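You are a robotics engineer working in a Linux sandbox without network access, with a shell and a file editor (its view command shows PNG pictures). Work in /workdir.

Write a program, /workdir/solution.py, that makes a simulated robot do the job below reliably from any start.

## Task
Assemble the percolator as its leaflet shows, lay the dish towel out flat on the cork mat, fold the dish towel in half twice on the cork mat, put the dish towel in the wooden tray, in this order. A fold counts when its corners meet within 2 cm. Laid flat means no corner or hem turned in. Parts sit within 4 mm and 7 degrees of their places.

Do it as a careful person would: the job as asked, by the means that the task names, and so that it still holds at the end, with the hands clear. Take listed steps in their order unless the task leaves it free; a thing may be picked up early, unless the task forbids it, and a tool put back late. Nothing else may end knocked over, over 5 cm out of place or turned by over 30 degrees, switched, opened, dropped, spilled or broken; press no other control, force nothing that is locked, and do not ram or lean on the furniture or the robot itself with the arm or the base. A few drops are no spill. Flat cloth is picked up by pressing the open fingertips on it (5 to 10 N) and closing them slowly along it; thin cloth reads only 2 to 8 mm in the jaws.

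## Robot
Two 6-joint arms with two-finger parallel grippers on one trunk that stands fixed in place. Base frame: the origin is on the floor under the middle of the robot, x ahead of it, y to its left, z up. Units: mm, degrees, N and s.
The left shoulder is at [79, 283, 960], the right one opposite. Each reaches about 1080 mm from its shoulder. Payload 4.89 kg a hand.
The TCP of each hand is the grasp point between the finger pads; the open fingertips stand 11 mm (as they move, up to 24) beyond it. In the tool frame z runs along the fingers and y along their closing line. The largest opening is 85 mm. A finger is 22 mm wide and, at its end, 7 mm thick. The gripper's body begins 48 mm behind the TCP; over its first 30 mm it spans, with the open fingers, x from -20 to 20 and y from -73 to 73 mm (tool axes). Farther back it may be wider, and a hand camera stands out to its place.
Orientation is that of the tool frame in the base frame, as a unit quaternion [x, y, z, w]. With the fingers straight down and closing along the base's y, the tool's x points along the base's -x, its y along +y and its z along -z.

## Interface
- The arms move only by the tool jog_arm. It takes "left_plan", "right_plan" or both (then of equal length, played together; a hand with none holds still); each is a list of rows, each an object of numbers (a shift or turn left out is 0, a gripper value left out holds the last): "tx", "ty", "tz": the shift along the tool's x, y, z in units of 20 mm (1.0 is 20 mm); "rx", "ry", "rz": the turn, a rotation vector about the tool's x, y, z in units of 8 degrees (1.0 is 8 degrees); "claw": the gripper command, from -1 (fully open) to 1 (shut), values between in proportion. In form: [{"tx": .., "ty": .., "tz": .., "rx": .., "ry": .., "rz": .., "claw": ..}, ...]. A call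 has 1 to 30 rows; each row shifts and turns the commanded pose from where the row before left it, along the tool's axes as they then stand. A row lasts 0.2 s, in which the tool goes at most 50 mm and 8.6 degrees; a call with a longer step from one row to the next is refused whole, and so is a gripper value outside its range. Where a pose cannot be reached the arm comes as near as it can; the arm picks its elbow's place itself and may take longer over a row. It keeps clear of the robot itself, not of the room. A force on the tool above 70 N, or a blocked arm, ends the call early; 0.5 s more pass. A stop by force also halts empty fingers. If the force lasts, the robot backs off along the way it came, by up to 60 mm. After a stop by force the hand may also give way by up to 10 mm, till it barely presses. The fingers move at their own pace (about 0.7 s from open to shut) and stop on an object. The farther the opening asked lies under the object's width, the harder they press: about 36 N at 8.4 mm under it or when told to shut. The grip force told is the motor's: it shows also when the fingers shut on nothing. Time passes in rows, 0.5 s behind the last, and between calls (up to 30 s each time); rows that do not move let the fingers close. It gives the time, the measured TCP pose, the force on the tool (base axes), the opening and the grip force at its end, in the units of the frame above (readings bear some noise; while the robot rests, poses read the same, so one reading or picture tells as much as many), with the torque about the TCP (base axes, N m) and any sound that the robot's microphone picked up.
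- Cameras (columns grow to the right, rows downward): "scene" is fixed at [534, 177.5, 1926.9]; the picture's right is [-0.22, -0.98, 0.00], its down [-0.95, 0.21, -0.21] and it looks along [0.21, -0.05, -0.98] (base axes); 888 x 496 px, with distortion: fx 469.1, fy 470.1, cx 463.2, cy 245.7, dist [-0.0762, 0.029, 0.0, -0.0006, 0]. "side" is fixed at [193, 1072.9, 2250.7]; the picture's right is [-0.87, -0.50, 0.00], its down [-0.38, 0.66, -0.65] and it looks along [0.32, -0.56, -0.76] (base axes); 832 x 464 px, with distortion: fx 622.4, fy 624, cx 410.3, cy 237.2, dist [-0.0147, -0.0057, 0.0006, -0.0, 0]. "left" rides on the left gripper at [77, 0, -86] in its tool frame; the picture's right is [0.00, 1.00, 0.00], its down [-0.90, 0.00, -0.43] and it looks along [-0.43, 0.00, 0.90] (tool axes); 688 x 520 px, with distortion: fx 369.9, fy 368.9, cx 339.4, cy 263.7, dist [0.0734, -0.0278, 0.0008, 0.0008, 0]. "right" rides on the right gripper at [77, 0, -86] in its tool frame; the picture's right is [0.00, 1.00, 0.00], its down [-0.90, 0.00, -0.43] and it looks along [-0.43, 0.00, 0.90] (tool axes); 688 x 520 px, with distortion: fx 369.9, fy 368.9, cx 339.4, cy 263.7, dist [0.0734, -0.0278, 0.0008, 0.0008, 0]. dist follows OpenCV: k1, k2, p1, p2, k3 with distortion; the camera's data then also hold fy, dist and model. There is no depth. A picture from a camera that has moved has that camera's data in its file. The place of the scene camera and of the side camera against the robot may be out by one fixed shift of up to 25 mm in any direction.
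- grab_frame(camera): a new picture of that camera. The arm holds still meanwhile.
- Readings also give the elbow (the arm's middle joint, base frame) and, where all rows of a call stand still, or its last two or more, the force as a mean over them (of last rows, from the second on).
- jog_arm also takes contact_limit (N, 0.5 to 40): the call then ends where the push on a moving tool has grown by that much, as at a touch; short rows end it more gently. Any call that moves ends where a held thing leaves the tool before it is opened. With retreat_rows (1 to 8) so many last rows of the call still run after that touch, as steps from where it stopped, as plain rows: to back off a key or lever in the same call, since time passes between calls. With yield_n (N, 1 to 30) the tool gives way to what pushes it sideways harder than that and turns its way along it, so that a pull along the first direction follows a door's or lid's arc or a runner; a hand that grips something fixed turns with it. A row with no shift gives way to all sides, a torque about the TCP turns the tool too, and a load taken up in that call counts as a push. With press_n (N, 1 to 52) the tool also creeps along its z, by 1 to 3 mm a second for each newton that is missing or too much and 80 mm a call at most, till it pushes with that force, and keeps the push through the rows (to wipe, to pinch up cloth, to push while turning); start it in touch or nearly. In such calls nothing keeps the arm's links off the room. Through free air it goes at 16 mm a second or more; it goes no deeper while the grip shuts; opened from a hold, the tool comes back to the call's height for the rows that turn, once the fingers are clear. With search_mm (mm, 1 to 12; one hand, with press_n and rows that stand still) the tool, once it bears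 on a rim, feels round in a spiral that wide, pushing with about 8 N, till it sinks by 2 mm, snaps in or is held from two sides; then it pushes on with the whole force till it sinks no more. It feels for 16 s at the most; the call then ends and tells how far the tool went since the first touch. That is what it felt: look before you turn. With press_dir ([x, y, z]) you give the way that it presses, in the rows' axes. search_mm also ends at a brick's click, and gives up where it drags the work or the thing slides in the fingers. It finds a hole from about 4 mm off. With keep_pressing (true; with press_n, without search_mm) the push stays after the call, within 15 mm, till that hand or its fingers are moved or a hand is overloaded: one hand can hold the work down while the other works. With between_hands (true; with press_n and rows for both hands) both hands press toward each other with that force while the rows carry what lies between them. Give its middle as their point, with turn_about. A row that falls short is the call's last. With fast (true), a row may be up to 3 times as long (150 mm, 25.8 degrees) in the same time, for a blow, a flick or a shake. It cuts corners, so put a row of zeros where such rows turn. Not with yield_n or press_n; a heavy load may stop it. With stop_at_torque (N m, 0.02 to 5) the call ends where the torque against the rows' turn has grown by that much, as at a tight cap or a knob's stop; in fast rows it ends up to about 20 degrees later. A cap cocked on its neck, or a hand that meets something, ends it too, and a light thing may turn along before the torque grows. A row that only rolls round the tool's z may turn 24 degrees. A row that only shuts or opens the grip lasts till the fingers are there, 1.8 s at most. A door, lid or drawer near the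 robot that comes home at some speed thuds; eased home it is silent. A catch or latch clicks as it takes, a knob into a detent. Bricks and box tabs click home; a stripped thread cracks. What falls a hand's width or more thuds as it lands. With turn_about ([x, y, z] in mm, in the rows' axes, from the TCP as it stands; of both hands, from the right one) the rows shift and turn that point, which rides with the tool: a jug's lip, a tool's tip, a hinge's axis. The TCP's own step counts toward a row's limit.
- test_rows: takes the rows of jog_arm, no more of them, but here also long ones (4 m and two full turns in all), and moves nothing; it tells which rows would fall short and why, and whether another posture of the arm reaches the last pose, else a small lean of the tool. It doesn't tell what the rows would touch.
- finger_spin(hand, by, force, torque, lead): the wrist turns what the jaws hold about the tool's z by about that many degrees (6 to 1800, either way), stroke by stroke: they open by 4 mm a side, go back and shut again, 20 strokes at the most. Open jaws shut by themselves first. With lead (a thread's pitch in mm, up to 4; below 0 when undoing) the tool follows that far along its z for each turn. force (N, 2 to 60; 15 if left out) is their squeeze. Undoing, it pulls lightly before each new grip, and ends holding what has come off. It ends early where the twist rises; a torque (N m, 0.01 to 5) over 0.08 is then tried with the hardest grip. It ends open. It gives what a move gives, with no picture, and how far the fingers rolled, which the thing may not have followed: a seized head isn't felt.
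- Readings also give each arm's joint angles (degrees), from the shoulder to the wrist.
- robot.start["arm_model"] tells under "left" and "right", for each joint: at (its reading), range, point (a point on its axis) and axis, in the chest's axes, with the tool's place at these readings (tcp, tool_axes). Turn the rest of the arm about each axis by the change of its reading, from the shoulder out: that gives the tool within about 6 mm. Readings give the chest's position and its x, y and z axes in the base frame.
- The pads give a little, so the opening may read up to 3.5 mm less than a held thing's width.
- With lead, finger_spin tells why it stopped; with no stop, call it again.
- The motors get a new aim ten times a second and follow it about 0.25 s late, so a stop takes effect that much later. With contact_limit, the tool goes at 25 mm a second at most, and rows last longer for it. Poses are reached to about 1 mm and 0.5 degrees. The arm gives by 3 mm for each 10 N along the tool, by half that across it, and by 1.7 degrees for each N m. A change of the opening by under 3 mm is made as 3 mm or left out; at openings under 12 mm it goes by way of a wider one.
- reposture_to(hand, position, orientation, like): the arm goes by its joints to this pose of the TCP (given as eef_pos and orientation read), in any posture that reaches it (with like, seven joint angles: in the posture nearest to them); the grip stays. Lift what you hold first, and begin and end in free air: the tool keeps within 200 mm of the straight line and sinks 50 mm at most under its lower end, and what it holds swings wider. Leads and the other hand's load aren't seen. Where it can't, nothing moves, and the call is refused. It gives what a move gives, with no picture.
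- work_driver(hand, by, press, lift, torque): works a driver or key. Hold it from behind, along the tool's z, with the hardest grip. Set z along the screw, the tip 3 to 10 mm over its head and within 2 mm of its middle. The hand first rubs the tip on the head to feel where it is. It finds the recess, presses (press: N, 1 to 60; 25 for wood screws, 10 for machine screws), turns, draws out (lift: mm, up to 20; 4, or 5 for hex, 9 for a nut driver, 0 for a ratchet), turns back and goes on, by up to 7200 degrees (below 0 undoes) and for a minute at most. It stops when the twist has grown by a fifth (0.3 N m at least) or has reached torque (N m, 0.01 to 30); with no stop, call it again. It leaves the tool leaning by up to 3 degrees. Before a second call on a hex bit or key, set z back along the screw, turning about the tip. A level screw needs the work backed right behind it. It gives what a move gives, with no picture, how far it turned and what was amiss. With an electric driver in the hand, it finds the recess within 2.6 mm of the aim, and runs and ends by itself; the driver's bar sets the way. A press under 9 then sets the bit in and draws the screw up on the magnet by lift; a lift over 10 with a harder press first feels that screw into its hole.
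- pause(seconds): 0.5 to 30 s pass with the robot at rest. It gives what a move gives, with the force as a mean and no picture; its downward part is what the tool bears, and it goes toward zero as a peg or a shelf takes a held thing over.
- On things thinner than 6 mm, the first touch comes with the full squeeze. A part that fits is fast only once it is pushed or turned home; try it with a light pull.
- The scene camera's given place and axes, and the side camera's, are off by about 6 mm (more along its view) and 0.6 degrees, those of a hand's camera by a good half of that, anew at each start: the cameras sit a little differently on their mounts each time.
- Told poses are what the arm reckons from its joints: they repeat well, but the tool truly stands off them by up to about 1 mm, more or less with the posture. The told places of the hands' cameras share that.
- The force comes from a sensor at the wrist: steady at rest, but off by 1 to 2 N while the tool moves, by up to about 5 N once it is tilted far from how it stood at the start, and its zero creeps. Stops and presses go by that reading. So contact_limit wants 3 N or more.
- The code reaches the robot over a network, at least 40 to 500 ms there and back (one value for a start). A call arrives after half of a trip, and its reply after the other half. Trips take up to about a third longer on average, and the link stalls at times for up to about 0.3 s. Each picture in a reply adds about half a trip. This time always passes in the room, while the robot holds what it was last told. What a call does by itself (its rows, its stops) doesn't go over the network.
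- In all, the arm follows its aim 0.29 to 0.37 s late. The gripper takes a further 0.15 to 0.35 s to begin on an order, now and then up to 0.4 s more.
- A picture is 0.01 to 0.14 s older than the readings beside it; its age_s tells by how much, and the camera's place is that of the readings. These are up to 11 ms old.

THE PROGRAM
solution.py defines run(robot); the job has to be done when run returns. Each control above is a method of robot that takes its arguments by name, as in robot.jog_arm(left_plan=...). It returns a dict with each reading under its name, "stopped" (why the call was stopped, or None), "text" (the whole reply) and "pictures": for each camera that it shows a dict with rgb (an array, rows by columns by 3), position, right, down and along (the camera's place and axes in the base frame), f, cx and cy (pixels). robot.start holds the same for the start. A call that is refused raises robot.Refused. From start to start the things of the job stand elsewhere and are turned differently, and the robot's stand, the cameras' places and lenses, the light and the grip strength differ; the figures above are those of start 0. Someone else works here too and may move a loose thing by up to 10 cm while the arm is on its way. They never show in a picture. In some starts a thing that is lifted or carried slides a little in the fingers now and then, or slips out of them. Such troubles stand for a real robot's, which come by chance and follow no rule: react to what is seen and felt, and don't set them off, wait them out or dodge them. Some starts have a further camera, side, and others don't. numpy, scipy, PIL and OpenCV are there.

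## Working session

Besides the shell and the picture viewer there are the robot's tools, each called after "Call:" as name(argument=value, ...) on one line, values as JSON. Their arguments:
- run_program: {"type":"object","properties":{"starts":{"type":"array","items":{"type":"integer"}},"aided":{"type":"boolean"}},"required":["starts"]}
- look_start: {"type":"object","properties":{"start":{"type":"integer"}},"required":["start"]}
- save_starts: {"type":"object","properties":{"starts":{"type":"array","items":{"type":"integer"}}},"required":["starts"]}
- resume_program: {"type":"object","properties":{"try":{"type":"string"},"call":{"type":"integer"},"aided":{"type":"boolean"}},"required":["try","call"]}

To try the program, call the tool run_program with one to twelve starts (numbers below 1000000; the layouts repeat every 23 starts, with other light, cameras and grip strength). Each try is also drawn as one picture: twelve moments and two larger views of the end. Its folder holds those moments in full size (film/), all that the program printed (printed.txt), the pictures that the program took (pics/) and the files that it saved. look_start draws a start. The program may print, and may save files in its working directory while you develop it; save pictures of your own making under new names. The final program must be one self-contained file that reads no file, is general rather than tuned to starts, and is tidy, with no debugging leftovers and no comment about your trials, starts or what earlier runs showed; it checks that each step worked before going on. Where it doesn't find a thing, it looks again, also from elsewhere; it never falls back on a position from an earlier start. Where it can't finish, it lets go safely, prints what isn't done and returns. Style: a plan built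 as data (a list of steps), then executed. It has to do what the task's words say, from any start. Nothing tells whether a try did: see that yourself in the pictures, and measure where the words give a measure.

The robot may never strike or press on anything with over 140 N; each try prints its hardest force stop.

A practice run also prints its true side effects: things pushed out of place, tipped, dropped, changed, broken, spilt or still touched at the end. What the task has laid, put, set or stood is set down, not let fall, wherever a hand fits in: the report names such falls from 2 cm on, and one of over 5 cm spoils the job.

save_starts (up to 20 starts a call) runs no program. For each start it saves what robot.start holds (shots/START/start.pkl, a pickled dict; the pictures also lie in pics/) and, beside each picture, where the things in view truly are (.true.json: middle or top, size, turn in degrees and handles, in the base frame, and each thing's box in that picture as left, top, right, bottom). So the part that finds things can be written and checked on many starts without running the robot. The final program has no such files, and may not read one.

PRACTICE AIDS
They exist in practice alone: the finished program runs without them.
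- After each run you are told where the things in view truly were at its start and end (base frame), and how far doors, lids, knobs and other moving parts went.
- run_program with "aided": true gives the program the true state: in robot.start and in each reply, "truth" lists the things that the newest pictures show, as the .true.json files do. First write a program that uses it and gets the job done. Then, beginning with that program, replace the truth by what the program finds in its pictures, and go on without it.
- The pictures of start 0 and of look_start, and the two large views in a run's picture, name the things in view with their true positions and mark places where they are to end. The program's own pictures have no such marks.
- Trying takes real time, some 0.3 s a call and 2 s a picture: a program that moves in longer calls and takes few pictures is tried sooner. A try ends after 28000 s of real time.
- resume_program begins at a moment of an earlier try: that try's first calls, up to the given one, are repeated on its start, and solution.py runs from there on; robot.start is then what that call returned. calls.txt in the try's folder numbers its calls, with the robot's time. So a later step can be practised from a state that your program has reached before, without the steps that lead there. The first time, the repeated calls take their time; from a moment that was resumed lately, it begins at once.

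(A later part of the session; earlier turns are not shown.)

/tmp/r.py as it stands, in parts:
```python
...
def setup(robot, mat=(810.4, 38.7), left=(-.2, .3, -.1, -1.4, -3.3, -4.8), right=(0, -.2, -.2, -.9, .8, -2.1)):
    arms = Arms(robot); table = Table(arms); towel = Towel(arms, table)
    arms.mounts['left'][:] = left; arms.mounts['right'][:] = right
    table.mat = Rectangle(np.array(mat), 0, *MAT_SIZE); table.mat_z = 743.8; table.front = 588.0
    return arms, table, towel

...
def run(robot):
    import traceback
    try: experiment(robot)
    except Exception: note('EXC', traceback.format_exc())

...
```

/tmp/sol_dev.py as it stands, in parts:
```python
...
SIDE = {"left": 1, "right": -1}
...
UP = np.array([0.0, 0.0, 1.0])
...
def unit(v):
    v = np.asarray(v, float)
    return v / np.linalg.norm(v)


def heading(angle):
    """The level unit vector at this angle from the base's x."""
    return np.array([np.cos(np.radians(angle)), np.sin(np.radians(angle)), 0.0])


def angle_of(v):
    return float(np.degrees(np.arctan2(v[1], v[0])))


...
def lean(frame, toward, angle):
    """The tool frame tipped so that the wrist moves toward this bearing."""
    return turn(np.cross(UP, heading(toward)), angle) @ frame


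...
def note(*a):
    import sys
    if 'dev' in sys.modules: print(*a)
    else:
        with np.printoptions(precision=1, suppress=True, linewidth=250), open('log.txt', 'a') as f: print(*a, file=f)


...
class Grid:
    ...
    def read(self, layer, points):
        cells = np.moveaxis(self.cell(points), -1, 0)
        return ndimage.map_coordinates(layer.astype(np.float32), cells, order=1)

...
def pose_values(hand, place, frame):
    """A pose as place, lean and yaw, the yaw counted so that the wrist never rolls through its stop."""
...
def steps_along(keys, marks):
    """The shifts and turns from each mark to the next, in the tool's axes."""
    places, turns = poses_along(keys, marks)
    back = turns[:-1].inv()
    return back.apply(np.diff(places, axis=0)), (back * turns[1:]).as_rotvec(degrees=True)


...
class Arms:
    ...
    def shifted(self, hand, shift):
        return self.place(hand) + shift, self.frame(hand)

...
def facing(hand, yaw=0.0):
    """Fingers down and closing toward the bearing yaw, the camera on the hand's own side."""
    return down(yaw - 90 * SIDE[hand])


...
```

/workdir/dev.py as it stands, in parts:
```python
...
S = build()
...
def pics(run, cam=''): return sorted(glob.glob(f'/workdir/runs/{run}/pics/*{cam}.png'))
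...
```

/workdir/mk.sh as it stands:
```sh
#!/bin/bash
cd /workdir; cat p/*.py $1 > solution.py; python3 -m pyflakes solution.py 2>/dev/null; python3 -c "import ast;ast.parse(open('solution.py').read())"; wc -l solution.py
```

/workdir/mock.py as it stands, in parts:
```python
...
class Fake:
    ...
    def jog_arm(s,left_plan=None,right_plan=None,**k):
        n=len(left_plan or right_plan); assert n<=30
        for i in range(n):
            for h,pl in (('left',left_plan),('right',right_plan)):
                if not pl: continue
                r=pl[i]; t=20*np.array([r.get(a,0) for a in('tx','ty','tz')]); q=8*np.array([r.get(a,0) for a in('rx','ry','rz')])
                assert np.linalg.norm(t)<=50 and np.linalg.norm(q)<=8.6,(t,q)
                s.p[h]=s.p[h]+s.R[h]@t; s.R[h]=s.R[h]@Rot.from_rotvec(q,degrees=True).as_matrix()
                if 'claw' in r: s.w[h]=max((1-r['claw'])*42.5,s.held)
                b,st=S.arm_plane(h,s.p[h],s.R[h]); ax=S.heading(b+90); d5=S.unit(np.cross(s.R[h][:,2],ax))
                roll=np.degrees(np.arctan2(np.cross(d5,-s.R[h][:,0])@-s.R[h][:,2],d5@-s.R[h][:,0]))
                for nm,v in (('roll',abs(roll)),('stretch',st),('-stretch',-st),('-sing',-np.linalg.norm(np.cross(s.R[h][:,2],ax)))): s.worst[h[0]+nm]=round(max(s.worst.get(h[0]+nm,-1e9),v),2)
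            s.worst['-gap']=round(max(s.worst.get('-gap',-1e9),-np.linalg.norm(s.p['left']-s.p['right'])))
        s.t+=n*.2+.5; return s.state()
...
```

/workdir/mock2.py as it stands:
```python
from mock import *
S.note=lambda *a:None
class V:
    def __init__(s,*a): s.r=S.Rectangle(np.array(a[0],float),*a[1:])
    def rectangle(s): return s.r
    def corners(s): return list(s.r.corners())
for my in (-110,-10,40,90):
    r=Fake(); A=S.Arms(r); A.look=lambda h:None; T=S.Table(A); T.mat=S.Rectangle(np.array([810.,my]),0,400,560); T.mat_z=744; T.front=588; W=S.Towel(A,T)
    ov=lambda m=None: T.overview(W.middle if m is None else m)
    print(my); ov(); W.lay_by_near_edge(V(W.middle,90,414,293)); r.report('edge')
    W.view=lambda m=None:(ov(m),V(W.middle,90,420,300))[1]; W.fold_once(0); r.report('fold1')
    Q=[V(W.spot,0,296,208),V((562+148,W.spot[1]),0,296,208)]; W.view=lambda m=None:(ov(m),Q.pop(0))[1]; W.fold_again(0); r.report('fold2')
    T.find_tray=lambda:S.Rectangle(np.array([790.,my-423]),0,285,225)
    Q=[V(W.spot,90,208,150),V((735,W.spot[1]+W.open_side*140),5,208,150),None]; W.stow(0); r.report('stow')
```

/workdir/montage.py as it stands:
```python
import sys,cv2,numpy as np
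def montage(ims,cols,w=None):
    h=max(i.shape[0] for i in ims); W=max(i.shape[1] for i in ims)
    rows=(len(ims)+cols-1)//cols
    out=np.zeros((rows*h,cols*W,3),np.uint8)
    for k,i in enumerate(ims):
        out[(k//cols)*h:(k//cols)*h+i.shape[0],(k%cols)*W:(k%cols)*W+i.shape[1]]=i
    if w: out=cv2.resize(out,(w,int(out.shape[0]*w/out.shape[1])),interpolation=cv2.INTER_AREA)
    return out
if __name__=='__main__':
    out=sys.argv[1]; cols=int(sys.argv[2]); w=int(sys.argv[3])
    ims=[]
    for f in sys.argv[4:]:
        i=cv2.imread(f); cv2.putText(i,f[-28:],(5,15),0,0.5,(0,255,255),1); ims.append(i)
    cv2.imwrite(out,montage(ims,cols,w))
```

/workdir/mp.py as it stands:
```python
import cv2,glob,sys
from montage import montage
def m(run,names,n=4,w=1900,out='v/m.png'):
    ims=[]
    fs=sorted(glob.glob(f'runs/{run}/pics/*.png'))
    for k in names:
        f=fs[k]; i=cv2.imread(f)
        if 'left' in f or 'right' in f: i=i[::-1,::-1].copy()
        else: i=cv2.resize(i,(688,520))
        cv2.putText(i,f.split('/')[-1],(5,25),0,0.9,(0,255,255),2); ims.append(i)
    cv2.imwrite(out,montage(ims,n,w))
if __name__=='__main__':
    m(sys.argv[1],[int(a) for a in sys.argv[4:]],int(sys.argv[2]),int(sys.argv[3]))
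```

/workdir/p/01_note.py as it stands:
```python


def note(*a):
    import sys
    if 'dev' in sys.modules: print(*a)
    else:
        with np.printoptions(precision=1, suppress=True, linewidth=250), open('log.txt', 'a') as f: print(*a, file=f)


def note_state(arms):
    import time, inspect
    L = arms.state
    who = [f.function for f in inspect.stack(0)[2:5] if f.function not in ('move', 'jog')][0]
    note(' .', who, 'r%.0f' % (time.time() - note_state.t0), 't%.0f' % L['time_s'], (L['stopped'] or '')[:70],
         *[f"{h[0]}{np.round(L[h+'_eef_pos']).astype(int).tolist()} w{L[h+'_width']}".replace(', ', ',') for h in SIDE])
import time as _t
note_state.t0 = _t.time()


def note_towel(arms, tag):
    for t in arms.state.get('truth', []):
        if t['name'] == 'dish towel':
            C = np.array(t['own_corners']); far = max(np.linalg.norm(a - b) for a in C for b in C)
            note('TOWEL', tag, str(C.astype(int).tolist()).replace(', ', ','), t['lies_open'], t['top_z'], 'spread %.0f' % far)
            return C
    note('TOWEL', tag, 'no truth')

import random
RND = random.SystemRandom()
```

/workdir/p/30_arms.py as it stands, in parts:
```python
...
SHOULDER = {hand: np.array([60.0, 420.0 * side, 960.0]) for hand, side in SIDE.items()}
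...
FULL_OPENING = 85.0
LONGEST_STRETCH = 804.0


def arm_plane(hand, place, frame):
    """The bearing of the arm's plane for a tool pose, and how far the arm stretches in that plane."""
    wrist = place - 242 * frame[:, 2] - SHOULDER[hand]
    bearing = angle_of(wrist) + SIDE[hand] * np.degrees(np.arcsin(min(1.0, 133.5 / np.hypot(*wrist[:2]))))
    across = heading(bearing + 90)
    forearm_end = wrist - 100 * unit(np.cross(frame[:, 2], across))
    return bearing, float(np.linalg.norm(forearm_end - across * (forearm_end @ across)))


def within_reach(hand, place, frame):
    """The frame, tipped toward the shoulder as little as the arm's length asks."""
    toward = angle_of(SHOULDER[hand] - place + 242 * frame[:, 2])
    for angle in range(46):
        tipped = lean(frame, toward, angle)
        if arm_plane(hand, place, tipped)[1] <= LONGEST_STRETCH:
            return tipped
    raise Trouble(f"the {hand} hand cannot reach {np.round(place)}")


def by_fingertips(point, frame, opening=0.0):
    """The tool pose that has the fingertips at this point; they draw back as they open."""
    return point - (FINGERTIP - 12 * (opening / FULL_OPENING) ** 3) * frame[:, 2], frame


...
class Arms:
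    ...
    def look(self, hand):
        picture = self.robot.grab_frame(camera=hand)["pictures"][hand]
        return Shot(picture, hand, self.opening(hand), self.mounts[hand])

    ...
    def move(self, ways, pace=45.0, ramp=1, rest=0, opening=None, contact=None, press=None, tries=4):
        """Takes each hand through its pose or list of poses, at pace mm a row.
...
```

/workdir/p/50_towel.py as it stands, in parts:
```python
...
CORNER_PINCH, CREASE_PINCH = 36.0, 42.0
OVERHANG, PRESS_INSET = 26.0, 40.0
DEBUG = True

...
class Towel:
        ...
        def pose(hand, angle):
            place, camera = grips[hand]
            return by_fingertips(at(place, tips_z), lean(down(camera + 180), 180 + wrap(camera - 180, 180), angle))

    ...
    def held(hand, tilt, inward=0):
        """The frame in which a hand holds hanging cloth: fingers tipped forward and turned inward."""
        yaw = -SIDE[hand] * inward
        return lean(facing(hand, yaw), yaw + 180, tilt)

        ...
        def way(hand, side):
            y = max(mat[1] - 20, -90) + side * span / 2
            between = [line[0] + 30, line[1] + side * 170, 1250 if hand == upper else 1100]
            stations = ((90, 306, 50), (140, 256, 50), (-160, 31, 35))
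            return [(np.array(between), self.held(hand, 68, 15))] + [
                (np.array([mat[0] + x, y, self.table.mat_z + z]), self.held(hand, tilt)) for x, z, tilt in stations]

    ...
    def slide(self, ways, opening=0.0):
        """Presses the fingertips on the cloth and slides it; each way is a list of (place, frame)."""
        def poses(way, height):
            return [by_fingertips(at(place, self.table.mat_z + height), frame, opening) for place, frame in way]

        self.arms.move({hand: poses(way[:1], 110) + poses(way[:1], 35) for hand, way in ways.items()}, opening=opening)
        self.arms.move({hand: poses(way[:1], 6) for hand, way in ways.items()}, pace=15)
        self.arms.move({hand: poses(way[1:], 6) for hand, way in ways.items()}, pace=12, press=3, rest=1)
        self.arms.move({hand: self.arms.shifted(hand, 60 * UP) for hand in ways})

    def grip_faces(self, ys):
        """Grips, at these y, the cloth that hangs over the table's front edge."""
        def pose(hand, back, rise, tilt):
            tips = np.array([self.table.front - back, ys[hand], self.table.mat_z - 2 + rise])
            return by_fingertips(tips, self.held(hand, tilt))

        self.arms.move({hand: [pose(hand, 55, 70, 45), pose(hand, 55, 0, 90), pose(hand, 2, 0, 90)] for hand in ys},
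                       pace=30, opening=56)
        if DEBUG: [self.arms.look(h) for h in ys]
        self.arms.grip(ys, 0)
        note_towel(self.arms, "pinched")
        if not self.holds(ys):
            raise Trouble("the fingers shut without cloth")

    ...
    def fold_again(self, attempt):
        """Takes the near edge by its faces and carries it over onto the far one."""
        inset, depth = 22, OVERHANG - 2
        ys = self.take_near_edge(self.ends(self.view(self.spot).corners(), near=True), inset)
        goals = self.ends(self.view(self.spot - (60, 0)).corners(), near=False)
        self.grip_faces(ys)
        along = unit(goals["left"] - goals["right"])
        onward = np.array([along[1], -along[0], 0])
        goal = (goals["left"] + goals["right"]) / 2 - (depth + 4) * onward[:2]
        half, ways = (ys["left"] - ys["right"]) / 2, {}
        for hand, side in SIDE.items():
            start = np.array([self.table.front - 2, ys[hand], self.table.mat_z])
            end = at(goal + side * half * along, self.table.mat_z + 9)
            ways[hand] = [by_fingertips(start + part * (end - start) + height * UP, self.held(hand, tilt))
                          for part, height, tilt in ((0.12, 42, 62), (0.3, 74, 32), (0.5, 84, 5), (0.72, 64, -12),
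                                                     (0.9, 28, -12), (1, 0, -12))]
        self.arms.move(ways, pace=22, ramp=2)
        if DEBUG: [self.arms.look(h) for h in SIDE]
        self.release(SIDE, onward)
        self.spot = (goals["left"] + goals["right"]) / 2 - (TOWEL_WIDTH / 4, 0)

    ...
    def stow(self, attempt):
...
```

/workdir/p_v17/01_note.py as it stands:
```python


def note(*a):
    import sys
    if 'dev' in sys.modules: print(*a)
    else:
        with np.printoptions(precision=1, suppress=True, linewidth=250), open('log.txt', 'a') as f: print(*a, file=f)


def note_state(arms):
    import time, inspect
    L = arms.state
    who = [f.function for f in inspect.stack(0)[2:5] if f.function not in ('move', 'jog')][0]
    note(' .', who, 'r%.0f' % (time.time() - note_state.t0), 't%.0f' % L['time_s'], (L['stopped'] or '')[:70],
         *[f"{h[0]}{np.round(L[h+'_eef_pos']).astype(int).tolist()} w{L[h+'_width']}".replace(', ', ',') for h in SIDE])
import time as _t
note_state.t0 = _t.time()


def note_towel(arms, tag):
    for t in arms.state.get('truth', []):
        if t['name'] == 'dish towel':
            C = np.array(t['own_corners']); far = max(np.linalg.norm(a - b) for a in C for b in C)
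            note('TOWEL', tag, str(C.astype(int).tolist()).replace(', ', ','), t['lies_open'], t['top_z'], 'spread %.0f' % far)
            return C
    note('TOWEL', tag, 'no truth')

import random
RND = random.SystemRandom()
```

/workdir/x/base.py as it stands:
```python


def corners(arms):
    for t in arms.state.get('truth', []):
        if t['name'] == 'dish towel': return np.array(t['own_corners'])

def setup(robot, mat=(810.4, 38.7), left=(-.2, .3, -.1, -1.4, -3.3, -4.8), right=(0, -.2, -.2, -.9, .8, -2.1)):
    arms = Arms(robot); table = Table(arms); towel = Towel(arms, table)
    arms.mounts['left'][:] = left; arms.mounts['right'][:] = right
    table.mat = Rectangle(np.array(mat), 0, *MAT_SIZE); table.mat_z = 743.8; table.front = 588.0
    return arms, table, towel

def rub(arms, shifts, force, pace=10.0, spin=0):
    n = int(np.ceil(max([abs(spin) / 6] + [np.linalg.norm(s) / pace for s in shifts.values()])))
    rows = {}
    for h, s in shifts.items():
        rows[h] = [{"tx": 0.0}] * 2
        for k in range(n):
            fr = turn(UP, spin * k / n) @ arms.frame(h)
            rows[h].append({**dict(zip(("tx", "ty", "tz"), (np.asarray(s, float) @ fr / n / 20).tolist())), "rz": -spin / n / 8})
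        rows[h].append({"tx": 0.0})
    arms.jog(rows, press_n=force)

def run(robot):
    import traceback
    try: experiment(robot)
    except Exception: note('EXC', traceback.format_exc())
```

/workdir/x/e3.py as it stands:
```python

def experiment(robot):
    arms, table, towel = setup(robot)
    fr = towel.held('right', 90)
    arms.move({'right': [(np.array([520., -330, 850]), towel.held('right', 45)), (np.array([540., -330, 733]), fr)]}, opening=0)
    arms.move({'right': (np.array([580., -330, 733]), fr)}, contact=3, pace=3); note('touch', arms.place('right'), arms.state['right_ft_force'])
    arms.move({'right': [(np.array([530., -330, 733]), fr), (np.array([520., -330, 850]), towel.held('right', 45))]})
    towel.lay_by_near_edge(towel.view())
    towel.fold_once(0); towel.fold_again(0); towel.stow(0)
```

```bash
cd /workdir && python3 - <<'E'
s=open('p/30_arms.py').read()
old=s[s.index("def arm_plane"):s.index("def within_reach")]
new='''def arm_plane(hand, place, frame):
    """For a tool pose: the bearing of the arm's plane, the arm's stretch in it and the wrist's bend."""
    wrist = place - 242 * frame[:, 2] - SHOULDER[hand]
    bearing = angle_of(wrist) + SIDE[hand] * np.degrees(np.arcsin(min(1.0, 133.5 / np.hypot(*wrist[:2]))))
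    onward = unit(np.cross(frame[:, 2], heading(bearing + 90)))
    forearm_end = wrist - 100 * onward
    out, up = forearm_end @ heading(bearing), forearm_end[2]
    stretch = np.hypot(out, up)
    elbow = np.arccos(np.clip((stretch ** 2 + FOREARM ** 2 - UPPER_ARM ** 2) / (2 * stretch * FOREARM), -1, 1))
    return bearing, stretch, np.degrees(np.arctan2(out, up) + elbow + np.arctan2(onward[2], onward @ heading(bearing)))


'''
s=s.replace(old,new).replace("LONGEST_STRETCH = 804.0","UPPER_ARM, FOREARM, LONGEST_STRETCH, SHARPEST_BEND = 425.0, 392.0, 804.0, 269.0")
open('p/30_arms.py','w').write(s)
s=open('p/50_towel.py').read()
old=s[s.index("        def pose(hand, back, rise, tilt):"):s.index("        if DEBUG: [self.arms.look(h) for h in ys]")]
new='''        def way(hand, tilt):
            frame = self.held(hand, tilt)
            tips = np.array([self.table.front - 3, ys[hand], self.table.mat_z - 2])
            return [by_fingertips(tips + (-45, 0, 75), self.held(hand, 45)),
                    by_fingertips(tips - 45 * frame[:, 2], frame), by_fingertips(tips, frame)]

        def flattest(hand):
            ways = [way(hand, tilt) for tilt in range(86, 49, -2)]
            return next((w for w in ways if max(arm_plane(hand, *pose)[2] for pose in w) < SHARPEST_BEND), ways[-1])

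        self.arms.move({hand: flattest(hand) for hand in ys}, pace=30, opening=56)
'''
s=s.replace(old,new)
open('p/50_towel.py','w').write(s)
s=open('mock.py').read()
s=s.replace("b,st=S.arm_plane","b,st,bend=S.arm_plane").replace("('-stretch',-st)","('bend',bend)")
open('mock.py','w').write(s)
s=open('x/e3.py').read().replace("-330","-60")
open('x/e3.py','w').write(s)
E
python3 mock2.py | cut -c1-200 | head -10; cat x/base.py x/e3.py > /tmp/r.py; ./mk.sh /tmp/r.py
```

```text
-110
edge t24 {'lroll': 86.75, 'lstretch': 802.52, 'lbend': 264.06, 'l-sing': -0.74, 'rroll': 98.56, 'rstretch': 708.24, 'rbend': 263.84, 'r-sing': -0.98, '-gap': -256.0}
fold1 t47 {'lroll': 67.06, 'lstretch': 803.6, 'lbend': 185.4, 'l-sing': -0.9, 'rroll': 95.27, 'rstretch': 802.43, 'rbend': 202.78, 'r-sing': -0.82, '-gap': -250.0}
fold2 t71 {'lroll': 86.65, 'lstretch': 800.69, 'lbend': 262.79, 'l-sing': -0.73, 'rroll': 83.11, 'rstretch': 801.75, 'rbend': 266.34, 'r-sing': -0.88, '-gap': -164.0}
stow t129 {'lroll': 85.74, 'lstretch': 789.46, 'lbend': 187.75, 'l-sing': -0.71, 'rroll': 113.64, 'rstretch': 784.35, 'rbend': 246.75, 'r-sing': -0.61, '-gap': -179.0}
-10
edge t23 {'lroll': 83.07, 'lstretch': 767.76, 'lbend': 266.18, 'l-sing': -0.88, 'rroll': 87.62, 'rstretch': 730.6, 'rbend': 265.12, 'r-sing': -0.99, '-gap': -256.0}
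fold1 t46 {'lroll': 74.97, 'lstretch': 803.6, 'lbend': 193.32, 'l-sing': -0.9, 'rroll': 85.05, 'rstretch': 802.92, 'rbend': 200.08, 'r-sing': -0.82, '-gap': -250.0}
fold2 t70 {'lroll': 86.65, 'lstretch': 800.69, 'lbend': 262.79, 'l-sing': -0.73, 'rroll': 83.11, 'rstretch': 801.75, 'rbend': 266.34, 'r-sing': -0.88, '-gap': -164.0}
stow t128 {'lroll': 96.13, 'lstretch': 789.46, 'lbend': 187.75, 'l-sing': -0.71, 'rroll': 111.5, 'rstretch': 784.35, 'rbend': 246.75, 'r-sing': -0.61, '-gap': -179.0}
1250 solution.py
```

Call:
resume_program(try="017_start2", call=74, aided=true)

```text
start 2: the program ran to its end; ended at 180 s after 14 calls; force stops 0; side effects: dish towel is still touched; picture: runs/022_start2/film.png
truly, at the start (base frame, mm): coffee pot middle [930.0, 392.0, 797.0], turned 65.0 degrees; pump stem middle [697.0, 555.0, 804.0], turned 10.0 degrees; coffee basket middle [672.0, 450.0, 758.0], turned 102.0 degrees; spreader plate middle [793.0, 398.0, 746.0], turned -170.0 degrees; coffee pot lid middle [833.0, 560.0, 759.0], turned -136.0 degrees; dish towel middle [831.0, 94.0, 765.0], its own corners [[706.0, 59.0, 760.0], [794.0, 73.0, 745.0], [962.0, 106.0, 745.0], [770.0, 143.0, 750.0]], 19% lying open; cork mat top [810.0, 40.0, 744.0], turned -90.0 degrees; wooden tray top [790.0, -383.0, 746.0], turned -90.0 degrees
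truly, at the end (base frame, mm): coffee pot middle [930.0, 392.0, 797.0], turned 65.0 degrees; pump stem middle [697.0, 555.0, 804.0], turned 10.0 degrees; coffee basket middle [672.0, 450.0, 758.0], turned 102.0 degrees; spreader plate middle [793.0, 398.0, 746.0], turned -170.0 degrees; coffee pot lid middle [833.0, 560.0, 759.0], turned -136.0 degrees; dish towel middle [731.0, -17.0, 745.0], its own corners [[606.0, 206.0, 746.0], [896.0, 171.0, 745.0], [853.0, -238.0, 746.0], [564.0, -203.0, 751.0]], 99% lying open; cork mat top [810.0, 40.0, 744.0], turned -90.0 degrees; wooden tray top [790.0, -383.0, 746.0], turned -90.0 degrees; wooden tray middle [790.0, -383.0, 757.0], turned -90.0 degrees
```

```bash
cd /workdir && d=$(ls -d runs/*|tail -1); grep -v -E "^ \. (slide|overview|release|aside)" $d/log.txt | cut -c1-150
```

```text
 . experiment r7 t159  l[764,121,1090] w84.8 r[539,-58,734] w0.0
 . experiment r14 t162 stopped in row 11 (right hand): the force on the tool changed by as mu l[764,121,1090] w84.8 r[567,-59,733] w0.0
touch [566.6 -59.2 733.2] [-4.0, 1.8, -0.1]
 . experiment r17 t164  l[764,121,1090] w84.8 r[520,-60,850] w0.0
TOWEL view [[632,196,748],[917,202,745],[927,-210,746],[637,-206,747]] 0.98 755.0 spread 502
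  seen [780.   -7.1] b-89 408x294 flaw 7 area 0.95 True
TOWEL slid [[606,206,746],[896,171,745],[853,-238,746],[563,-203,736]] 0.99 751.0 spread 508
 . grip_faces r49 t178  l[563,176,749] w56.4 r[563,-189,750] w56.0
 . grip r56 t180  l[563,176,749] w0.0 r[563,-189,751] w2.0
TOWEL pinched [[606,206,746],[896,171,745],[853,-238,746],[564,-203,751]] 0.99 751.0 spread 508
EXC Traceback (most recent call last):
  File "solution.py", line 1240, in run
    try: experiment(robot)
         ~~~~~~~~~~^^^^^^^
  File "solution.py", line 1249, in experiment
    towel.lay_by_near_edge(towel.view())
    ~~~~~~~~~~~~~~~~~~~~~~^^^^^^^^^^^^^^
  File "solution.py", line 1088, in lay_by_near_edge
    self.grip_faces(ys)
    ~~~~~~~~~~~~~~~^^^^
  File "solution.py", line 1066, in grip_faces
    raise Trouble("the fingers shut without cloth")
<run_path>.Trouble: the fingers shut without cloth
```

```bash
cd /workdir && d=$(ls -d runs/*|tail -1); grep -E "^ \. (slide)" $d/log.txt | cut -c1-150; sed -i 's/pace=12, press=3, rest=1/pace=12, press=7, rest=1/' p/50_towel.py; sed -i '/fr = towel.held/,/np.array(\[530/d' x/e3.py; cat x/base.py x/e3.py > /tmp/r.py; ./mk.sh /tmp/r.py
```

```text
 . slide r27 t170  l[668,176,802] w0.0 r[675,-189,802] w0.0
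 . slide r30 t171  l[669,176,773] w0.0 r[675,-188,772] w0.0
 . slide r41 t174  l[603,177,769] w0.0 r[602,-189,768] w0.0
 . slide r46 t175  l[602,177,828] w0.0 r[602,-189,829] w0.0
1246 solution.py
```

Call:
resume_program(try="017_start2", call=74, aided=true)

```text
start 2: the program ran to its end; ended at 170 s after 11 calls; force stops 0; side effects: none; picture: runs/023_start2/film.png
truly, at the start (base frame, mm): coffee pot middle [930.0, 392.0, 797.0], turned 65.0 degrees; pump stem middle [697.0, 555.0, 804.0], turned 10.0 degrees; coffee basket middle [672.0, 450.0, 758.0], turned 102.0 degrees; spreader plate middle [793.0, 398.0, 746.0], turned -170.0 degrees; coffee pot lid middle [833.0, 560.0, 759.0], turned -136.0 degrees; dish towel middle [831.0, 94.0, 765.0], its own corners [[706.0, 59.0, 760.0], [794.0, 73.0, 745.0], [962.0, 106.0, 745.0], [770.0, 143.0, 750.0]], 19% lying open; cork mat top [810.0, 40.0, 744.0], turned -90.0 degrees; wooden tray top [790.0, -383.0, 746.0], turned -90.0 degrees
truly, at the end (base frame, mm): coffee pot middle [930.0, 392.0, 797.0], turned 65.0 degrees; pump stem middle [697.0, 555.0, 804.0], turned 10.0 degrees; coffee basket middle [672.0, 450.0, 758.0], turned 102.0 degrees; spreader plate middle [793.0, 398.0, 746.0], turned -170.0 degrees; coffee pot lid middle [833.0, 560.0, 759.0], turned -136.0 degrees; dish towel middle [709.0, -6.0, 743.0], its own corners [[578.0, 201.0, 713.0], [850.0, 198.0, 745.0], [853.0, -212.0, 746.0], [570.0, -208.0, 718.0]], 93% lying open; cork mat top [810.0, 40.0, 744.0], turned -90.0 degrees; wooden tray top [790.0, -383.0, 746.0], turned -90.0 degrees; wooden tray middle [790.0, -383.0, 757.0], turned -90.0 degrees
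```

```bash
cd /workdir && d=$(ls -d runs/*|tail -1); grep -B1 -E "^(TOWEL|EXC|  |<)" $d/log.txt | grep -v -E "^--|overview" | cut -c1-150
```

```text
TOWEL view [[632,196,748],[917,202,745],[927,-210,746],[637,-206,747]] 0.98 755.0 spread 502
  seen [780.  -7.] b-89 408x294 flaw 8 area 0.95 True
 . slide r28 t165  l[601,177,826] w0.0 r[602,-189,826] w0.0
TOWEL slid [[578,201,714],[850,198,745],[853,-212,746],[569,-209,719]] 0.93 752.0 spread 497
 . grip r41 t170  l[563,176,749] w0.0 r[563,-188,750] w0.0
TOWEL pinched [[578,201,713],[850,198,745],[853,-212,746],[570,-208,718]] 0.93 752.0 spread 497
EXC Traceback (most recent call last):
  File "solution.py", line 1240, in run
    try: experiment(robot)
         ~~~~~~~~~~^^^^^^^
  File "solution.py", line 1245, in experiment
    towel.lay_by_near_edge(towel.view())
    ~~~~~~~~~~~~~~~~~~~~~~^^^^^^^^^^^^^^
  File "solution.py", line 1088, in lay_by_near_edge
    self.grip_faces(ys)
    ~~~~~~~~~~~~~~~^^^^
  File "solution.py", line 1066, in grip_faces
    raise Trouble("the fingers shut without cloth")
<run_path>.Trouble: the fingers shut without cloth
```

```bash
cd /workdir && sed -i 's/OVERHANG, PRESS_INSET = 26.0, 40.0/OVERHANG, PRESS_INSET = 18.0, 34.0/; s/self.table.front - 3, ys/self.table.front - 1, ys/; s/pace=30, opening=56/pace=30, opening=64/' p/50_towel.py; sed -i 's/588.0/589.0/' x/base.py; cat x/base.py x/e3.py > /tmp/r.py; ./mk.sh /tmp/r.py
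cat > lr.sh <<'E'
#!/bin/bash
# log of the newest run: towel lines and the move before each
cd /workdir; d=${1:-$(ls -d runs/*|tail -1)}; grep -B1 -E "^(TOWEL|EXC|TROUBLE|STEP|  |<)" $d/log.txt | grep -v -E "^--|overview" | sed -E 's/stopped in row [0-9]+ //; s/; the comm[a-z ]*//' | cut -c1-${2:-135}
E
chmod +x lr.sh
```

```text
1246 solution.py
```

Call:
resume_program(try="017_start2", call=74, aided=true)

```text
start 2: the program ran to its end; ended at 233 s after 38 calls; force stops 0; side effects: none; picture: runs/024_start2/film.png
truly, at the start (base frame, mm): coffee pot middle [930.0, 392.0, 797.0], turned 65.0 degrees; pump stem middle [697.0, 555.0, 804.0], turned 10.0 degrees; coffee basket middle [672.0, 450.0, 758.0], turned 102.0 degrees; spreader plate middle [793.0, 398.0, 746.0], turned -170.0 degrees; coffee pot lid middle [833.0, 560.0, 759.0], turned -136.0 degrees; dish towel middle [831.0, 94.0, 765.0], its own corners [[706.0, 59.0, 760.0], [794.0, 73.0, 745.0], [962.0, 106.0, 745.0], [770.0, 143.0, 750.0]], 19% lying open; cork mat top [810.0, 40.0, 744.0], turned -90.0 degrees; wooden tray top [790.0, -383.0, 746.0], turned -90.0 degrees
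truly, at the end (base frame, mm): coffee pot middle [930.0, 392.0, 797.0], turned 65.0 degrees; pump stem middle [697.0, 555.0, 804.0], turned 10.0 degrees; coffee basket middle [672.0, 450.0, 758.0], turned 102.0 degrees; spreader plate middle [793.0, 398.0, 746.0], turned -170.0 degrees; coffee pot lid middle [833.0, 560.0, 759.0], turned -136.0 degrees; dish towel middle [721.0, -47.0, 745.0], its own corners [[574.0, 56.0, 737.0], [866.0, 50.0, 748.0], [873.0, 46.0, 749.0], [578.0, 55.0, 736.0]], 51% lying open; cork mat top [810.0, 40.0, 744.0], turned -90.0 degrees; wooden tray top [790.0, -383.0, 746.0], turned -90.0 degrees; wooden tray middle [790.0, -383.0, 757.0], turned -90.0 degrees
```

```bash
cd /workdir && ./lr.sh
```

```text
TOWEL view [[632,196,748],[917,202,745],[927,-210,746],[637,-206,747]] 0.98 755.0 spread 502
  seen [780.  -7.] b-89 408x294 flaw 8 area 0.95 True
 . slide r29 t166  l[605,177,827] w0.0 r[604,-189,826] w0.0
TOWEL slid [[574,200,736],[866,197,745],[868,-213,746],[574,-210,743]] 0.99 751.0 spread 507
 . grip r40 t170  l[566,176,749] w1.6 r[567,-188,749] w1.6
TOWEL pinched [[577,200,745],[866,197,745],[868,-213,746],[574,-210,746]] 1.0 751.0 spread 505
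 . lay_by_near_edge r64 t175  l[960,174,1084] w1.6 r[960,-188,1083] w1.6
TOWEL hung [[968,197,1075],[980,194,786],[992,-210,786],[966,-210,1077]] 0.12 1077.0 spread 500
 . lay_by_near_edge r87 t179  l[636,177,766] w1.6 r[635,-189,767] w1.6
TOWEL laid [[646,200,759],[934,195,745],[935,-215,745],[642,-211,761]] 1.0 761.0 spread 506
TOWEL view [[644,200,746],[934,195,745],[935,-215,745],[640,-212,746]] 1.0 752.0 spread 507
  seen [789.4  -9.4] b89 412x295 flaw 6 area 0.97 True
 . pinch r194 t203  l[664,-8,771] w2.9 r[909,-11,771] w3.2
TOWEL pinched [[640,181,746],[931,180,745],[938,-198,745],[643,-199,746]] 0.92 762.0 spread 482
 . fold_once r225 t206  l[644,78,978] w2.9 r[891,78,977] w2.9
TOWEL hung [[619,98,764],[909,110,766],[915,85,765],[623,94,763]] 0.07 970.0 spread 296
 . fold_once r244 t209  l[644,-150,770] w2.9 r[890,-150,771] w2.9
TOWEL laid [[617,57,746],[909,57,748],[916,53,748],[621,55,745]] 0.5 762.0 spread 299
TOWEL view [[617,57,746],[909,57,748],[916,53,748],[621,55,745]] 0.51 757.0 spread 299
  seen [767.  -45.3] b1 299x206 flaw 7 area 0.49 True
 . slide r292 t226  l[606,34,826] w0.0 r[605,-129,826] w0.0
TOWEL slid [[574,56,737],[866,50,748],[873,46,749],[578,55,736]] 0.51 757.0 spread 299
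TOWEL view [[574,56,737],[866,50,748],[873,46,749],[578,55,736]] 0.51 757.0 spread 299
  seen [717.1 -49.6] b-1 308x207 flaw 15 area 0.51 True
 . grip_faces r304 t233  l[522,33,771] w64.4 r[524,-128,770] w64.0
EXC Traceback (most recent call last):
  File "solution.py", line 1240, in run
    try: experiment(robot)
         ~~~~~~~~~~^^^^^^^
  File "solution.py", line 1246, in experiment
    towel.fold_once(0); towel.fold_again(0); towel.stow(0)
                        ~~~~~~~~~~~~~~~~^^^
  File "solution.py", line 1148, in fold_again
    self.grip_faces(ys)
    ~~~~~~~~~~~~~~~^^^^
  File "solution.py", line 1061, in grip_faces
    self.arms.move({hand: flattest(hand) for hand in ys}, pace=30, opening=64)
    ~~~~~~~~~~~~~~^^^^^^^^^^^^^^^^^^^^^^^^^^^^^^^^^^^^^^^^^^^^^^^^^^^^^^^^^^^^
  File "solution.py", line 657, in move
    raise Trouble(f"the {hand} hand fell short of {np.round(values[-1][:3])}")
<run_path>.Trouble: the left hand fell short of [565.  33. 743.]
```

```bash
cd /workdir && cat > x/e4.py <<'E'

def experiment(robot):
    arms, table, towel = setup(robot)
    arms.move({h: (np.array([600., s * 100, 900]), facing(h)) for h, s in SIDE.items()}, opening=64)
    def test(ways):
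        P = {}
        for hand, poses in ways.items():
            keys = [pose_values(hand, *p) for p in [arms.shifted(hand, 0)] + poses]
            sh, tu = steps_along(keys, np.linspace(0, len(poses), 6 * len(poses) + 1))
            P[hand + '_plan'] = [dict(zip(("tx", "ty", "tz", "rx", "ry", "rz"), r)) for r in np.hstack([sh / 20, tu / 8]).tolist()]
        return robot.test_rows(**P)
    for y in (0, -55):
        for tilt, inward in ((80, 0), (70, 0), (60, 0), (75, 8), (70, 8), (70, 15), (65, 22)):
            W = {}
            for h, s in SIDE.items():
                tips = np.array([588., y + s * 81, 742]); f = towel.held(h, tilt, inward)
                W[h] = [by_fingertips(tips + (-45, 0, 75), towel.held(h, 45, inward)), by_fingertips(tips - 40 * f[:, 2], f), by_fingertips(tips, f)]
            r = test(W)
            note(y, tilt, inward, [round(max(arm_plane(h, *p)[2] for p in W[h])) for h in W], r['text'][:250].replace('\n', ' '))
E
cat x/base.py x/e4.py > /tmp/r.py; ./mk.sh /tmp/r.py
```

```text
1260 solution.py
```

Call:
resume_program(try="017_start2", call=74)

```text
start 2: the program ran to its end; ended at 159 s after 15 calls; force stops 0; side effects: none; picture: runs/025_start2/film.png
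truly, at the start (base frame, mm): coffee pot middle [930.0, 392.0, 797.0], turned 65.0 degrees; pump stem middle [697.0, 555.0, 804.0], turned 10.0 degrees; coffee basket middle [672.0, 450.0, 758.0], turned 102.0 degrees; spreader plate middle [793.0, 398.0, 746.0], turned -170.0 degrees; coffee pot lid middle [833.0, 560.0, 759.0], turned -136.0 degrees; dish towel middle [831.0, 94.0, 765.0], its own corners [[706.0, 59.0, 760.0], [794.0, 73.0, 745.0], [962.0, 106.0, 745.0], [770.0, 143.0, 750.0]], 19% lying open; cork mat top [810.0, 40.0, 744.0], turned -90.0 degrees; wooden tray top [790.0, -383.0, 746.0], turned -90.0 degrees
truly, at the end (base frame, mm): coffee pot middle [930.0, 392.0, 797.0], turned 65.0 degrees; pump stem middle [697.0, 555.0, 804.0], turned 10.0 degrees; coffee basket middle [672.0, 450.0, 758.0], turned 102.0 degrees; spreader plate middle [793.0, 398.0, 746.0], turned -170.0 degrees; coffee pot lid middle [833.0, 560.0, 759.0], turned -136.0 degrees; dish towel middle [780.0, -5.0, 746.0], its own corners [[632.0, 196.0, 748.0], [917.0, 202.0, 745.0], [927.0, -210.0, 746.0], [637.0, -206.0, 747.0]], 98% lying open; cork mat top [810.0, 40.0, 744.0], turned -90.0 degrees; wooden tray top [790.0, -383.0, 746.0], turned -90.0 degrees; wooden tray middle [790.0, -383.0, 757.0], turned -90.0 degrees
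```

```bash
cd /workdir && d=$(ls -d runs/*|tail -1); cut -c1-260 $d/log.txt; ls runs/024_start2/film | tail -3
```

```text
 . experiment r4 t158  l[599,101,900] w64.0 r[600,-99,900] w64.0
0 80 0 [264, 264] left hand would fall short: row 11, 12 (row 11: the arm would meet the other arm; short by 13.0 mm and 5.0 degrees; another posture of the arm reaches the last pose) right hand would fall short: row 11, 12 (row 11: the arm would meet the othe
0 70 0 [250, 250] left hand would fall short: row 12 (row 12: the arm would meet the other arm; short by 6.0 mm and 2.0 degrees; another posture of the arm reaches the last pose)
0 60 0 [235, 235] every row is in reach
0 75 8 [264, 264] every row is in reach
0 70 8 [257, 257] every row is in reach
0 70 15 [262, 262] every row is in reach
0 65 22 [257, 257] every row is in reach
-55 80 0 [255, 272] left hand would fall short: row 12 (row 12: the arm would meet the other arm; short by 6.0 mm and 3.0 degrees; another posture of the arm reaches the last pose)
-55 70 0 [241, 259] every row is in reach
-55 60 0 [226, 243] every row is in reach
-55 75 8 [256, 272] every row is in reach
-55 70 8 [249, 265] every row is in reach
-55 70 15 [254, 269] every row is in reach
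-55 65 22 [250, 263] every row is in reach
09_226s.png
10_226s.png
11_233s.png
```

```bash
cd /workdir && python3 - <<'E'
s=open('p/50_towel.py').read()
s=s.replace('''    def grip_faces(self, ys):
        """Grips, at these y, the cloth that hangs over the table's front edge."""
        def way(hand, tilt):
            frame = self.held(hand, tilt)
            tips = np.array([self.table.front - 1, ys[hand], self.table.mat_z - 2])
            return [by_fingertips(tips + (-45, 0, 75), self.held(hand, 45)),
                    by_fingertips(tips - 45 * frame[:, 2], frame), by_fingertips(tips, frame)]
''','''    def splayed(self, hand, tilt, splay):
        """The frame for an edge that runs along y, the wrist set outward by splay."""
        return lean(self.held(hand, 90, splay), 0, 90 - tilt)

    def grip_faces(self, ys, splay=0):
        """Grips, at these y, the cloth that hangs over the table's front edge."""
        def way(hand, tilt):
            frame = self.splayed(hand, tilt, splay)
            tips = np.array([self.table.front - 1 - splay / 6, ys[hand], self.table.mat_z - 2])
            return [by_fingertips(tips + (-40, 0, 75), self.splayed(hand, 45, splay)),
                    by_fingertips(tips - 40 * frame[:, 2], frame), by_fingertips(tips, frame)]
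''')
s=s.replace("range(86, 49, -2)","range(80, 49, -2)")
s=s.replace('''near=False)
        self.grip_faces(ys)''','''near=False)
        self.grip_faces(ys, 9)''')
s=s.replace("height * UP, self.held(hand, tilt))\n                          for part","height * UP, self.splayed(hand, tilt, 9))\n                          for part")
s=s.replace("((0.12, 42, 62), (0.3, 74, 32)","((0.12, 42, 55), (0.3, 74, 30)")
open('p/50_towel.py','w').write(s)
E
cat > x/e5.py <<'E'

def experiment(robot):
    arms, table, towel = setup(robot)
    towel.spot = np.array([767., -50]); towel.open_side = 1
    towel.fold_again(0); towel.stow(0)
E
cat x/base.py x/e5.py > /tmp/r.py; ./mk.sh /tmp/r.py; tail -16 runs/024_start2/calls.txt | tr '\n' ';'
```

```text
1250 solution.py
97 206.3 s jog_arm;98 209.4 s jog_arm;99 210.7 s jog_arm;100 212.1 s jog_arm;101 214.4 s jog_arm;102 219.0 s jog_arm;103 219.1 s grab_frame;104 219.2 s grab_frame;105 221.6 s jog_arm;106 222.7 s jog_arm;107 225.2 s jog_arm;108 226.3 s jog_arm;109 228.9 s jog_arm;110 228.9 s grab_frame;111 229.1 s grab_frame;112 233.1 s jog_arm;
```

Call:
resume_program(try="024_start2", call=102, aided=true)

```text
start 2: the program ran to its end; ended at 314 s after 53 calls; force stops 0; side effects: none; picture: runs/026_start2/film.png
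truly, at the start (base frame, mm): coffee pot middle [930.0, 392.0, 797.0], turned 65.0 degrees; pump stem middle [697.0, 555.0, 804.0], turned 10.0 degrees; coffee basket middle [672.0, 450.0, 758.0], turned 102.0 degrees; spreader plate middle [793.0, 398.0, 746.0], turned -170.0 degrees; coffee pot lid middle [833.0, 560.0, 759.0], turned -136.0 degrees; dish towel middle [831.0, 94.0, 765.0], its own corners [[706.0, 59.0, 760.0], [794.0, 73.0, 745.0], [962.0, 106.0, 745.0], [770.0, 143.0, 750.0]], 19% lying open; cork mat top [810.0, 40.0, 744.0], turned -90.0 degrees; wooden tray top [790.0, -383.0, 746.0], turned -90.0 degrees
truly, at the end (base frame, mm): coffee pot middle [930.0, 392.0, 797.0], turned 65.0 degrees; pump stem middle [697.0, 555.0, 804.0], turned 10.0 degrees; coffee basket middle [672.0, 450.0, 758.0], turned 102.0 degrees; spreader plate middle [793.0, 398.0, 746.0], turned -170.0 degrees; coffee pot lid middle [833.0, 560.0, 759.0], turned -136.0 degrees; dish towel middle [786.0, -383.0, 750.0], its own corners [[688.0, -311.0, 751.0], [683.0, -312.0, 750.0], [685.0, -310.0, 749.0], [693.0, -319.0, 757.0]], 26% lying open; cork mat top [810.0, 40.0, 744.0], turned -90.0 degrees; wooden tray top [790.0, -383.0, 746.0], turned -90.0 degrees; wooden tray middle [790.0, -383.0, 757.0], turned -90.0 degrees
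```

```bash
cd /workdir && ./lr.sh
```

```text
TOWEL view [[617,57,746],[909,57,748],[916,53,748],[621,55,745]] 0.51 757.0 spread 299
  seen [766.8 -45.3] b1 299x206 flaw 7 area 0.49 True
 . slide r232 t228  l[605,34,827] w0.0 r[606,-129,827] w0.0
TOWEL slid [[575,56,738],[867,52,748],[874,48,749],[579,55,736]] 0.51 757.0 spread 299
TOWEL view [[575,56,738],[867,52,748],[874,48,749],[579,55,736]] 0.51 757.0 spread 299
  seen [718.2 -49. ] b-0 309x207 flaw 15 area 0.51 True
 . grip r255 t237  l[564,37,746] w2.3 r[566,-132,749] w2.3
TOWEL pinched [[574,56,745],[867,52,748],[874,48,749],[579,55,743]] 0.51 757.0 spread 300
 . fold_again r287 t242  l[859,33,778] w3.2 r[857,-134,775] w2.3
TOWEL laid [[856,51,765],[877,49,749],[882,45,750],[855,50,764]] 0.26 767.0 spread 31
TOWEL view [[875,51,749],[876,50,748],[882,46,748],[866,51,755]] 0.26 760.0 spread 18
  seen [802.3 -51.3] b89 208x152 flaw 6 area 0.25 True
 . slide r363 t265  l[614,395,1043] w85.2 r[662,99,816] w85.2
TOWEL slid [[631,170,748],[632,172,747],[636,177,747],[631,162,755]] 0.27 759.0 spread 18
TOWEL view [[631,170,748],[632,172,747],[636,177,747],[631,162,755]] 0.27 759.0 spread 18
  seen [733.4  98.5] b-1 210x150 flaw 6 area 0.25 True
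 . slide r398 t278  l[612,393,1044] w85.2 r[604,101,816] w85.2
TOWEL slid [[575,172,740],[576,173,739],[579,179,739],[574,163,748]] 0.26 759.0 spread 19
TOWEL view [[575,172,740],[576,173,739],[579,179,739],[574,163,748]] 0.26 759.0 spread 19
  seen [676.3 101.2] b-1 211x151 flaw 14 area 0.26 True
 . grip r423 t290  l[612,394,1044] w85.2 r[565,112,746] w4.4
TOWEL pinched [[573,172,744],[574,173,739],[577,179,739],[572,163,751]] 0.25 759.0 spread 21
 . stow r449 t294  l[612,394,1044] w85.2 r[728,113,1022] w4.0
TOWEL hung [[737,175,1015],[721,173,1006],[707,171,1005],[740,166,1017]] 0.07 1017.0 spread 35
 . stow r496 t303  l[590,262,960] w85.2 r[884,-373,1022] w4.0
TOWEL over [[895,-311,1015],[877,-313,1007],[865,-314,1006],[897,-321,1016]] 0.07 1016.0 spread 34
 . stow r521 t307  l[590,262,960] w85.2 r[696,-374,780] w4.4
TOWEL laid [[697,-313,770],[688,-314,762],[689,-310,758],[703,-321,773]] 0.25 773.0 spread 23
 . stow r540 t314  l[590,262,960] w85.2 r[649,-385,963] w85.2
TOWEL stowed [[688,-311,751],[683,-312,750],[685,-310,749],[693,-319,757]] 0.26 763.0 spread 14
```

```bash
cd /workdir && python3 - <<'E'
from dev import *
fs=pics('026_start2'); fs=[f for f in fs if int(f.split('/')[-1][:3])>0]
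print([f.split('/')[-1][:-4] for f in fs])
E
python3 mp.py 026_start2 4 1900 -15 -14 -13 -12 -11 -3 -2 -1
```

```text
['132_left', '133_right', '140_left', '141_right', '143_left', '144_right', '148_left', '149_right', '153_left', '154_right', '157_right', '164_left', '165_right', '173_left', '174_right', '178_right', '182_left', '189_right']
```

View /workdir/v/m.png

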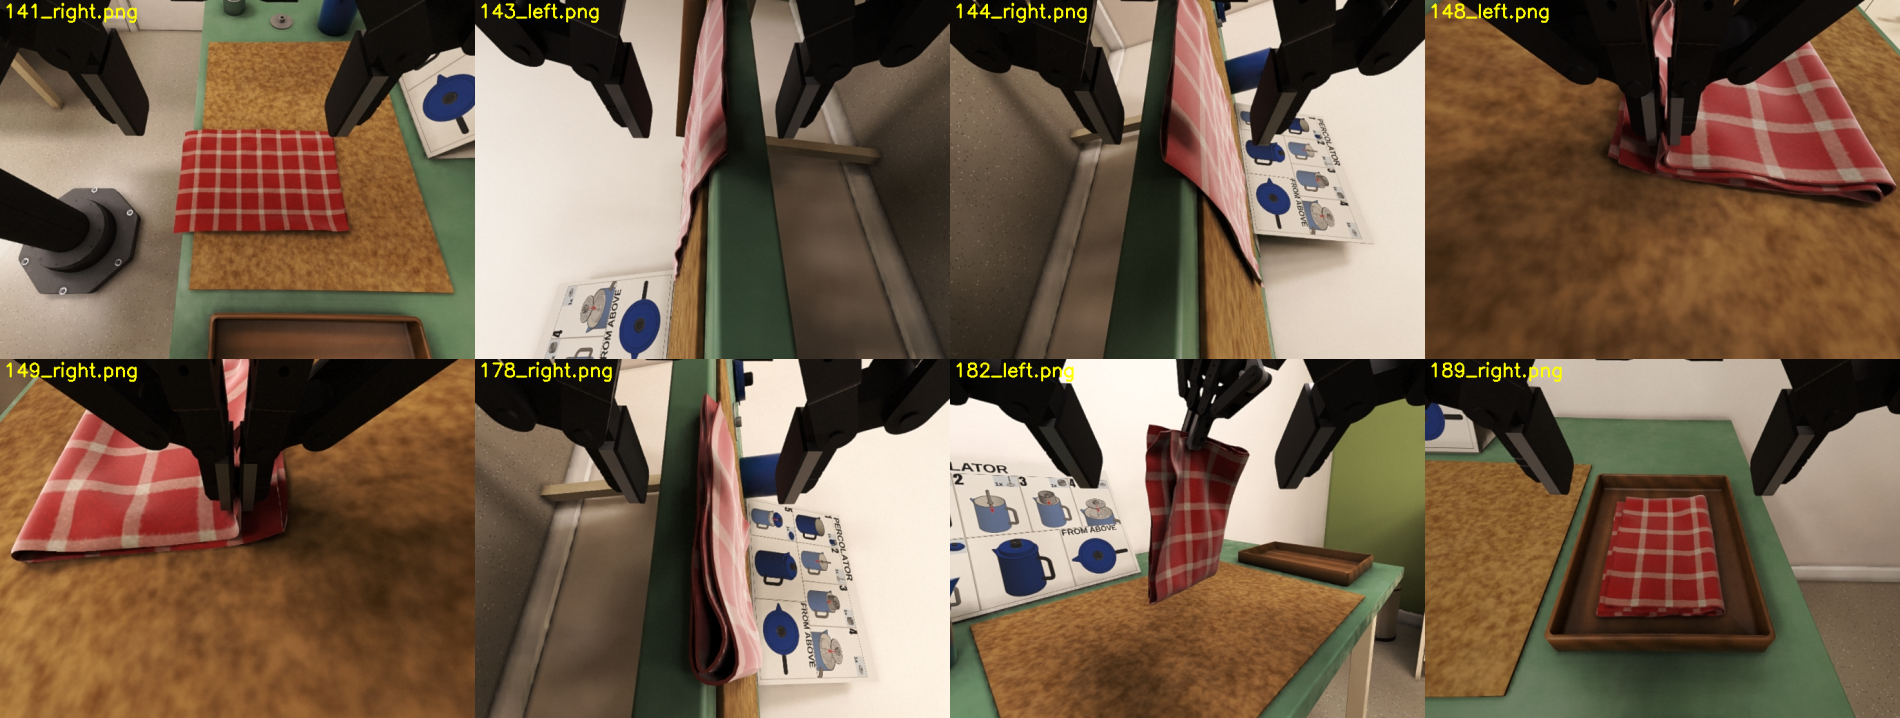

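```bash
cd /workdir && python3 - <<'E'
s=open('p/50_towel.py').read()
s=s.replace("- (depth + 4) * onward[:2]","- (depth + 4 - V.get('over', 0)) * onward[:2]")
s=s.replace("""in ((0.12, 42, 55), (0.3, 74, 30), (0.5, 84, 5), (0.72, 64, -12),
                                                     (0.9, 28, -12), (1, 0, -12))]
        self.arms.move(ways, pace=22, ramp=2)""","""in zip((.12, .3, .5, .72, .9, 1), V.get('h', (42, 74, 84, 64, 28, 0)), (55, 30, 5, -12, -12, -12))]
        self.arms.move(ways, pace=V.get('pace', 22), ramp=2)""")
s=s.replace("DEBUG = True","DEBUG = False")
open('p/50_towel.py','w').write(s)
open('p/01_note.py','a').write("V = {}\n")
s=open('x/base.py').read()
s=s.replace("    import traceback\n","""    import traceback, os
    if os.path.exists('/workdir/queue.txt'):
        Q = open('/workdir/queue.txt').read().split('\\n')
        if Q[0]: V.update(eval(Q[0])); open('/workdir/queue.txt', 'w').write('\\n'.join(Q[1:])); note('STEP', V)
""")
open('x/base.py','w').write(s)
E
cat > x/e5.py <<'E'

def experiment(robot):
    arms, table, towel = setup(robot)
    towel.spot = np.array([767., -50]); towel.open_side = 1
    towel.fold_again(0); note_towel(arms, 'done')
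E
cat > queue.txt <<'E'
dict(over=12)
dict(over=4, h=(30,50,52,40,20,0))
dict(over=4, h=(45,90,118,95,50,0))
E
cat x/base.py x/e5.py > /tmp/r.py; ./mk.sh /tmp/r.py
```

```text
1253 solution.py
```

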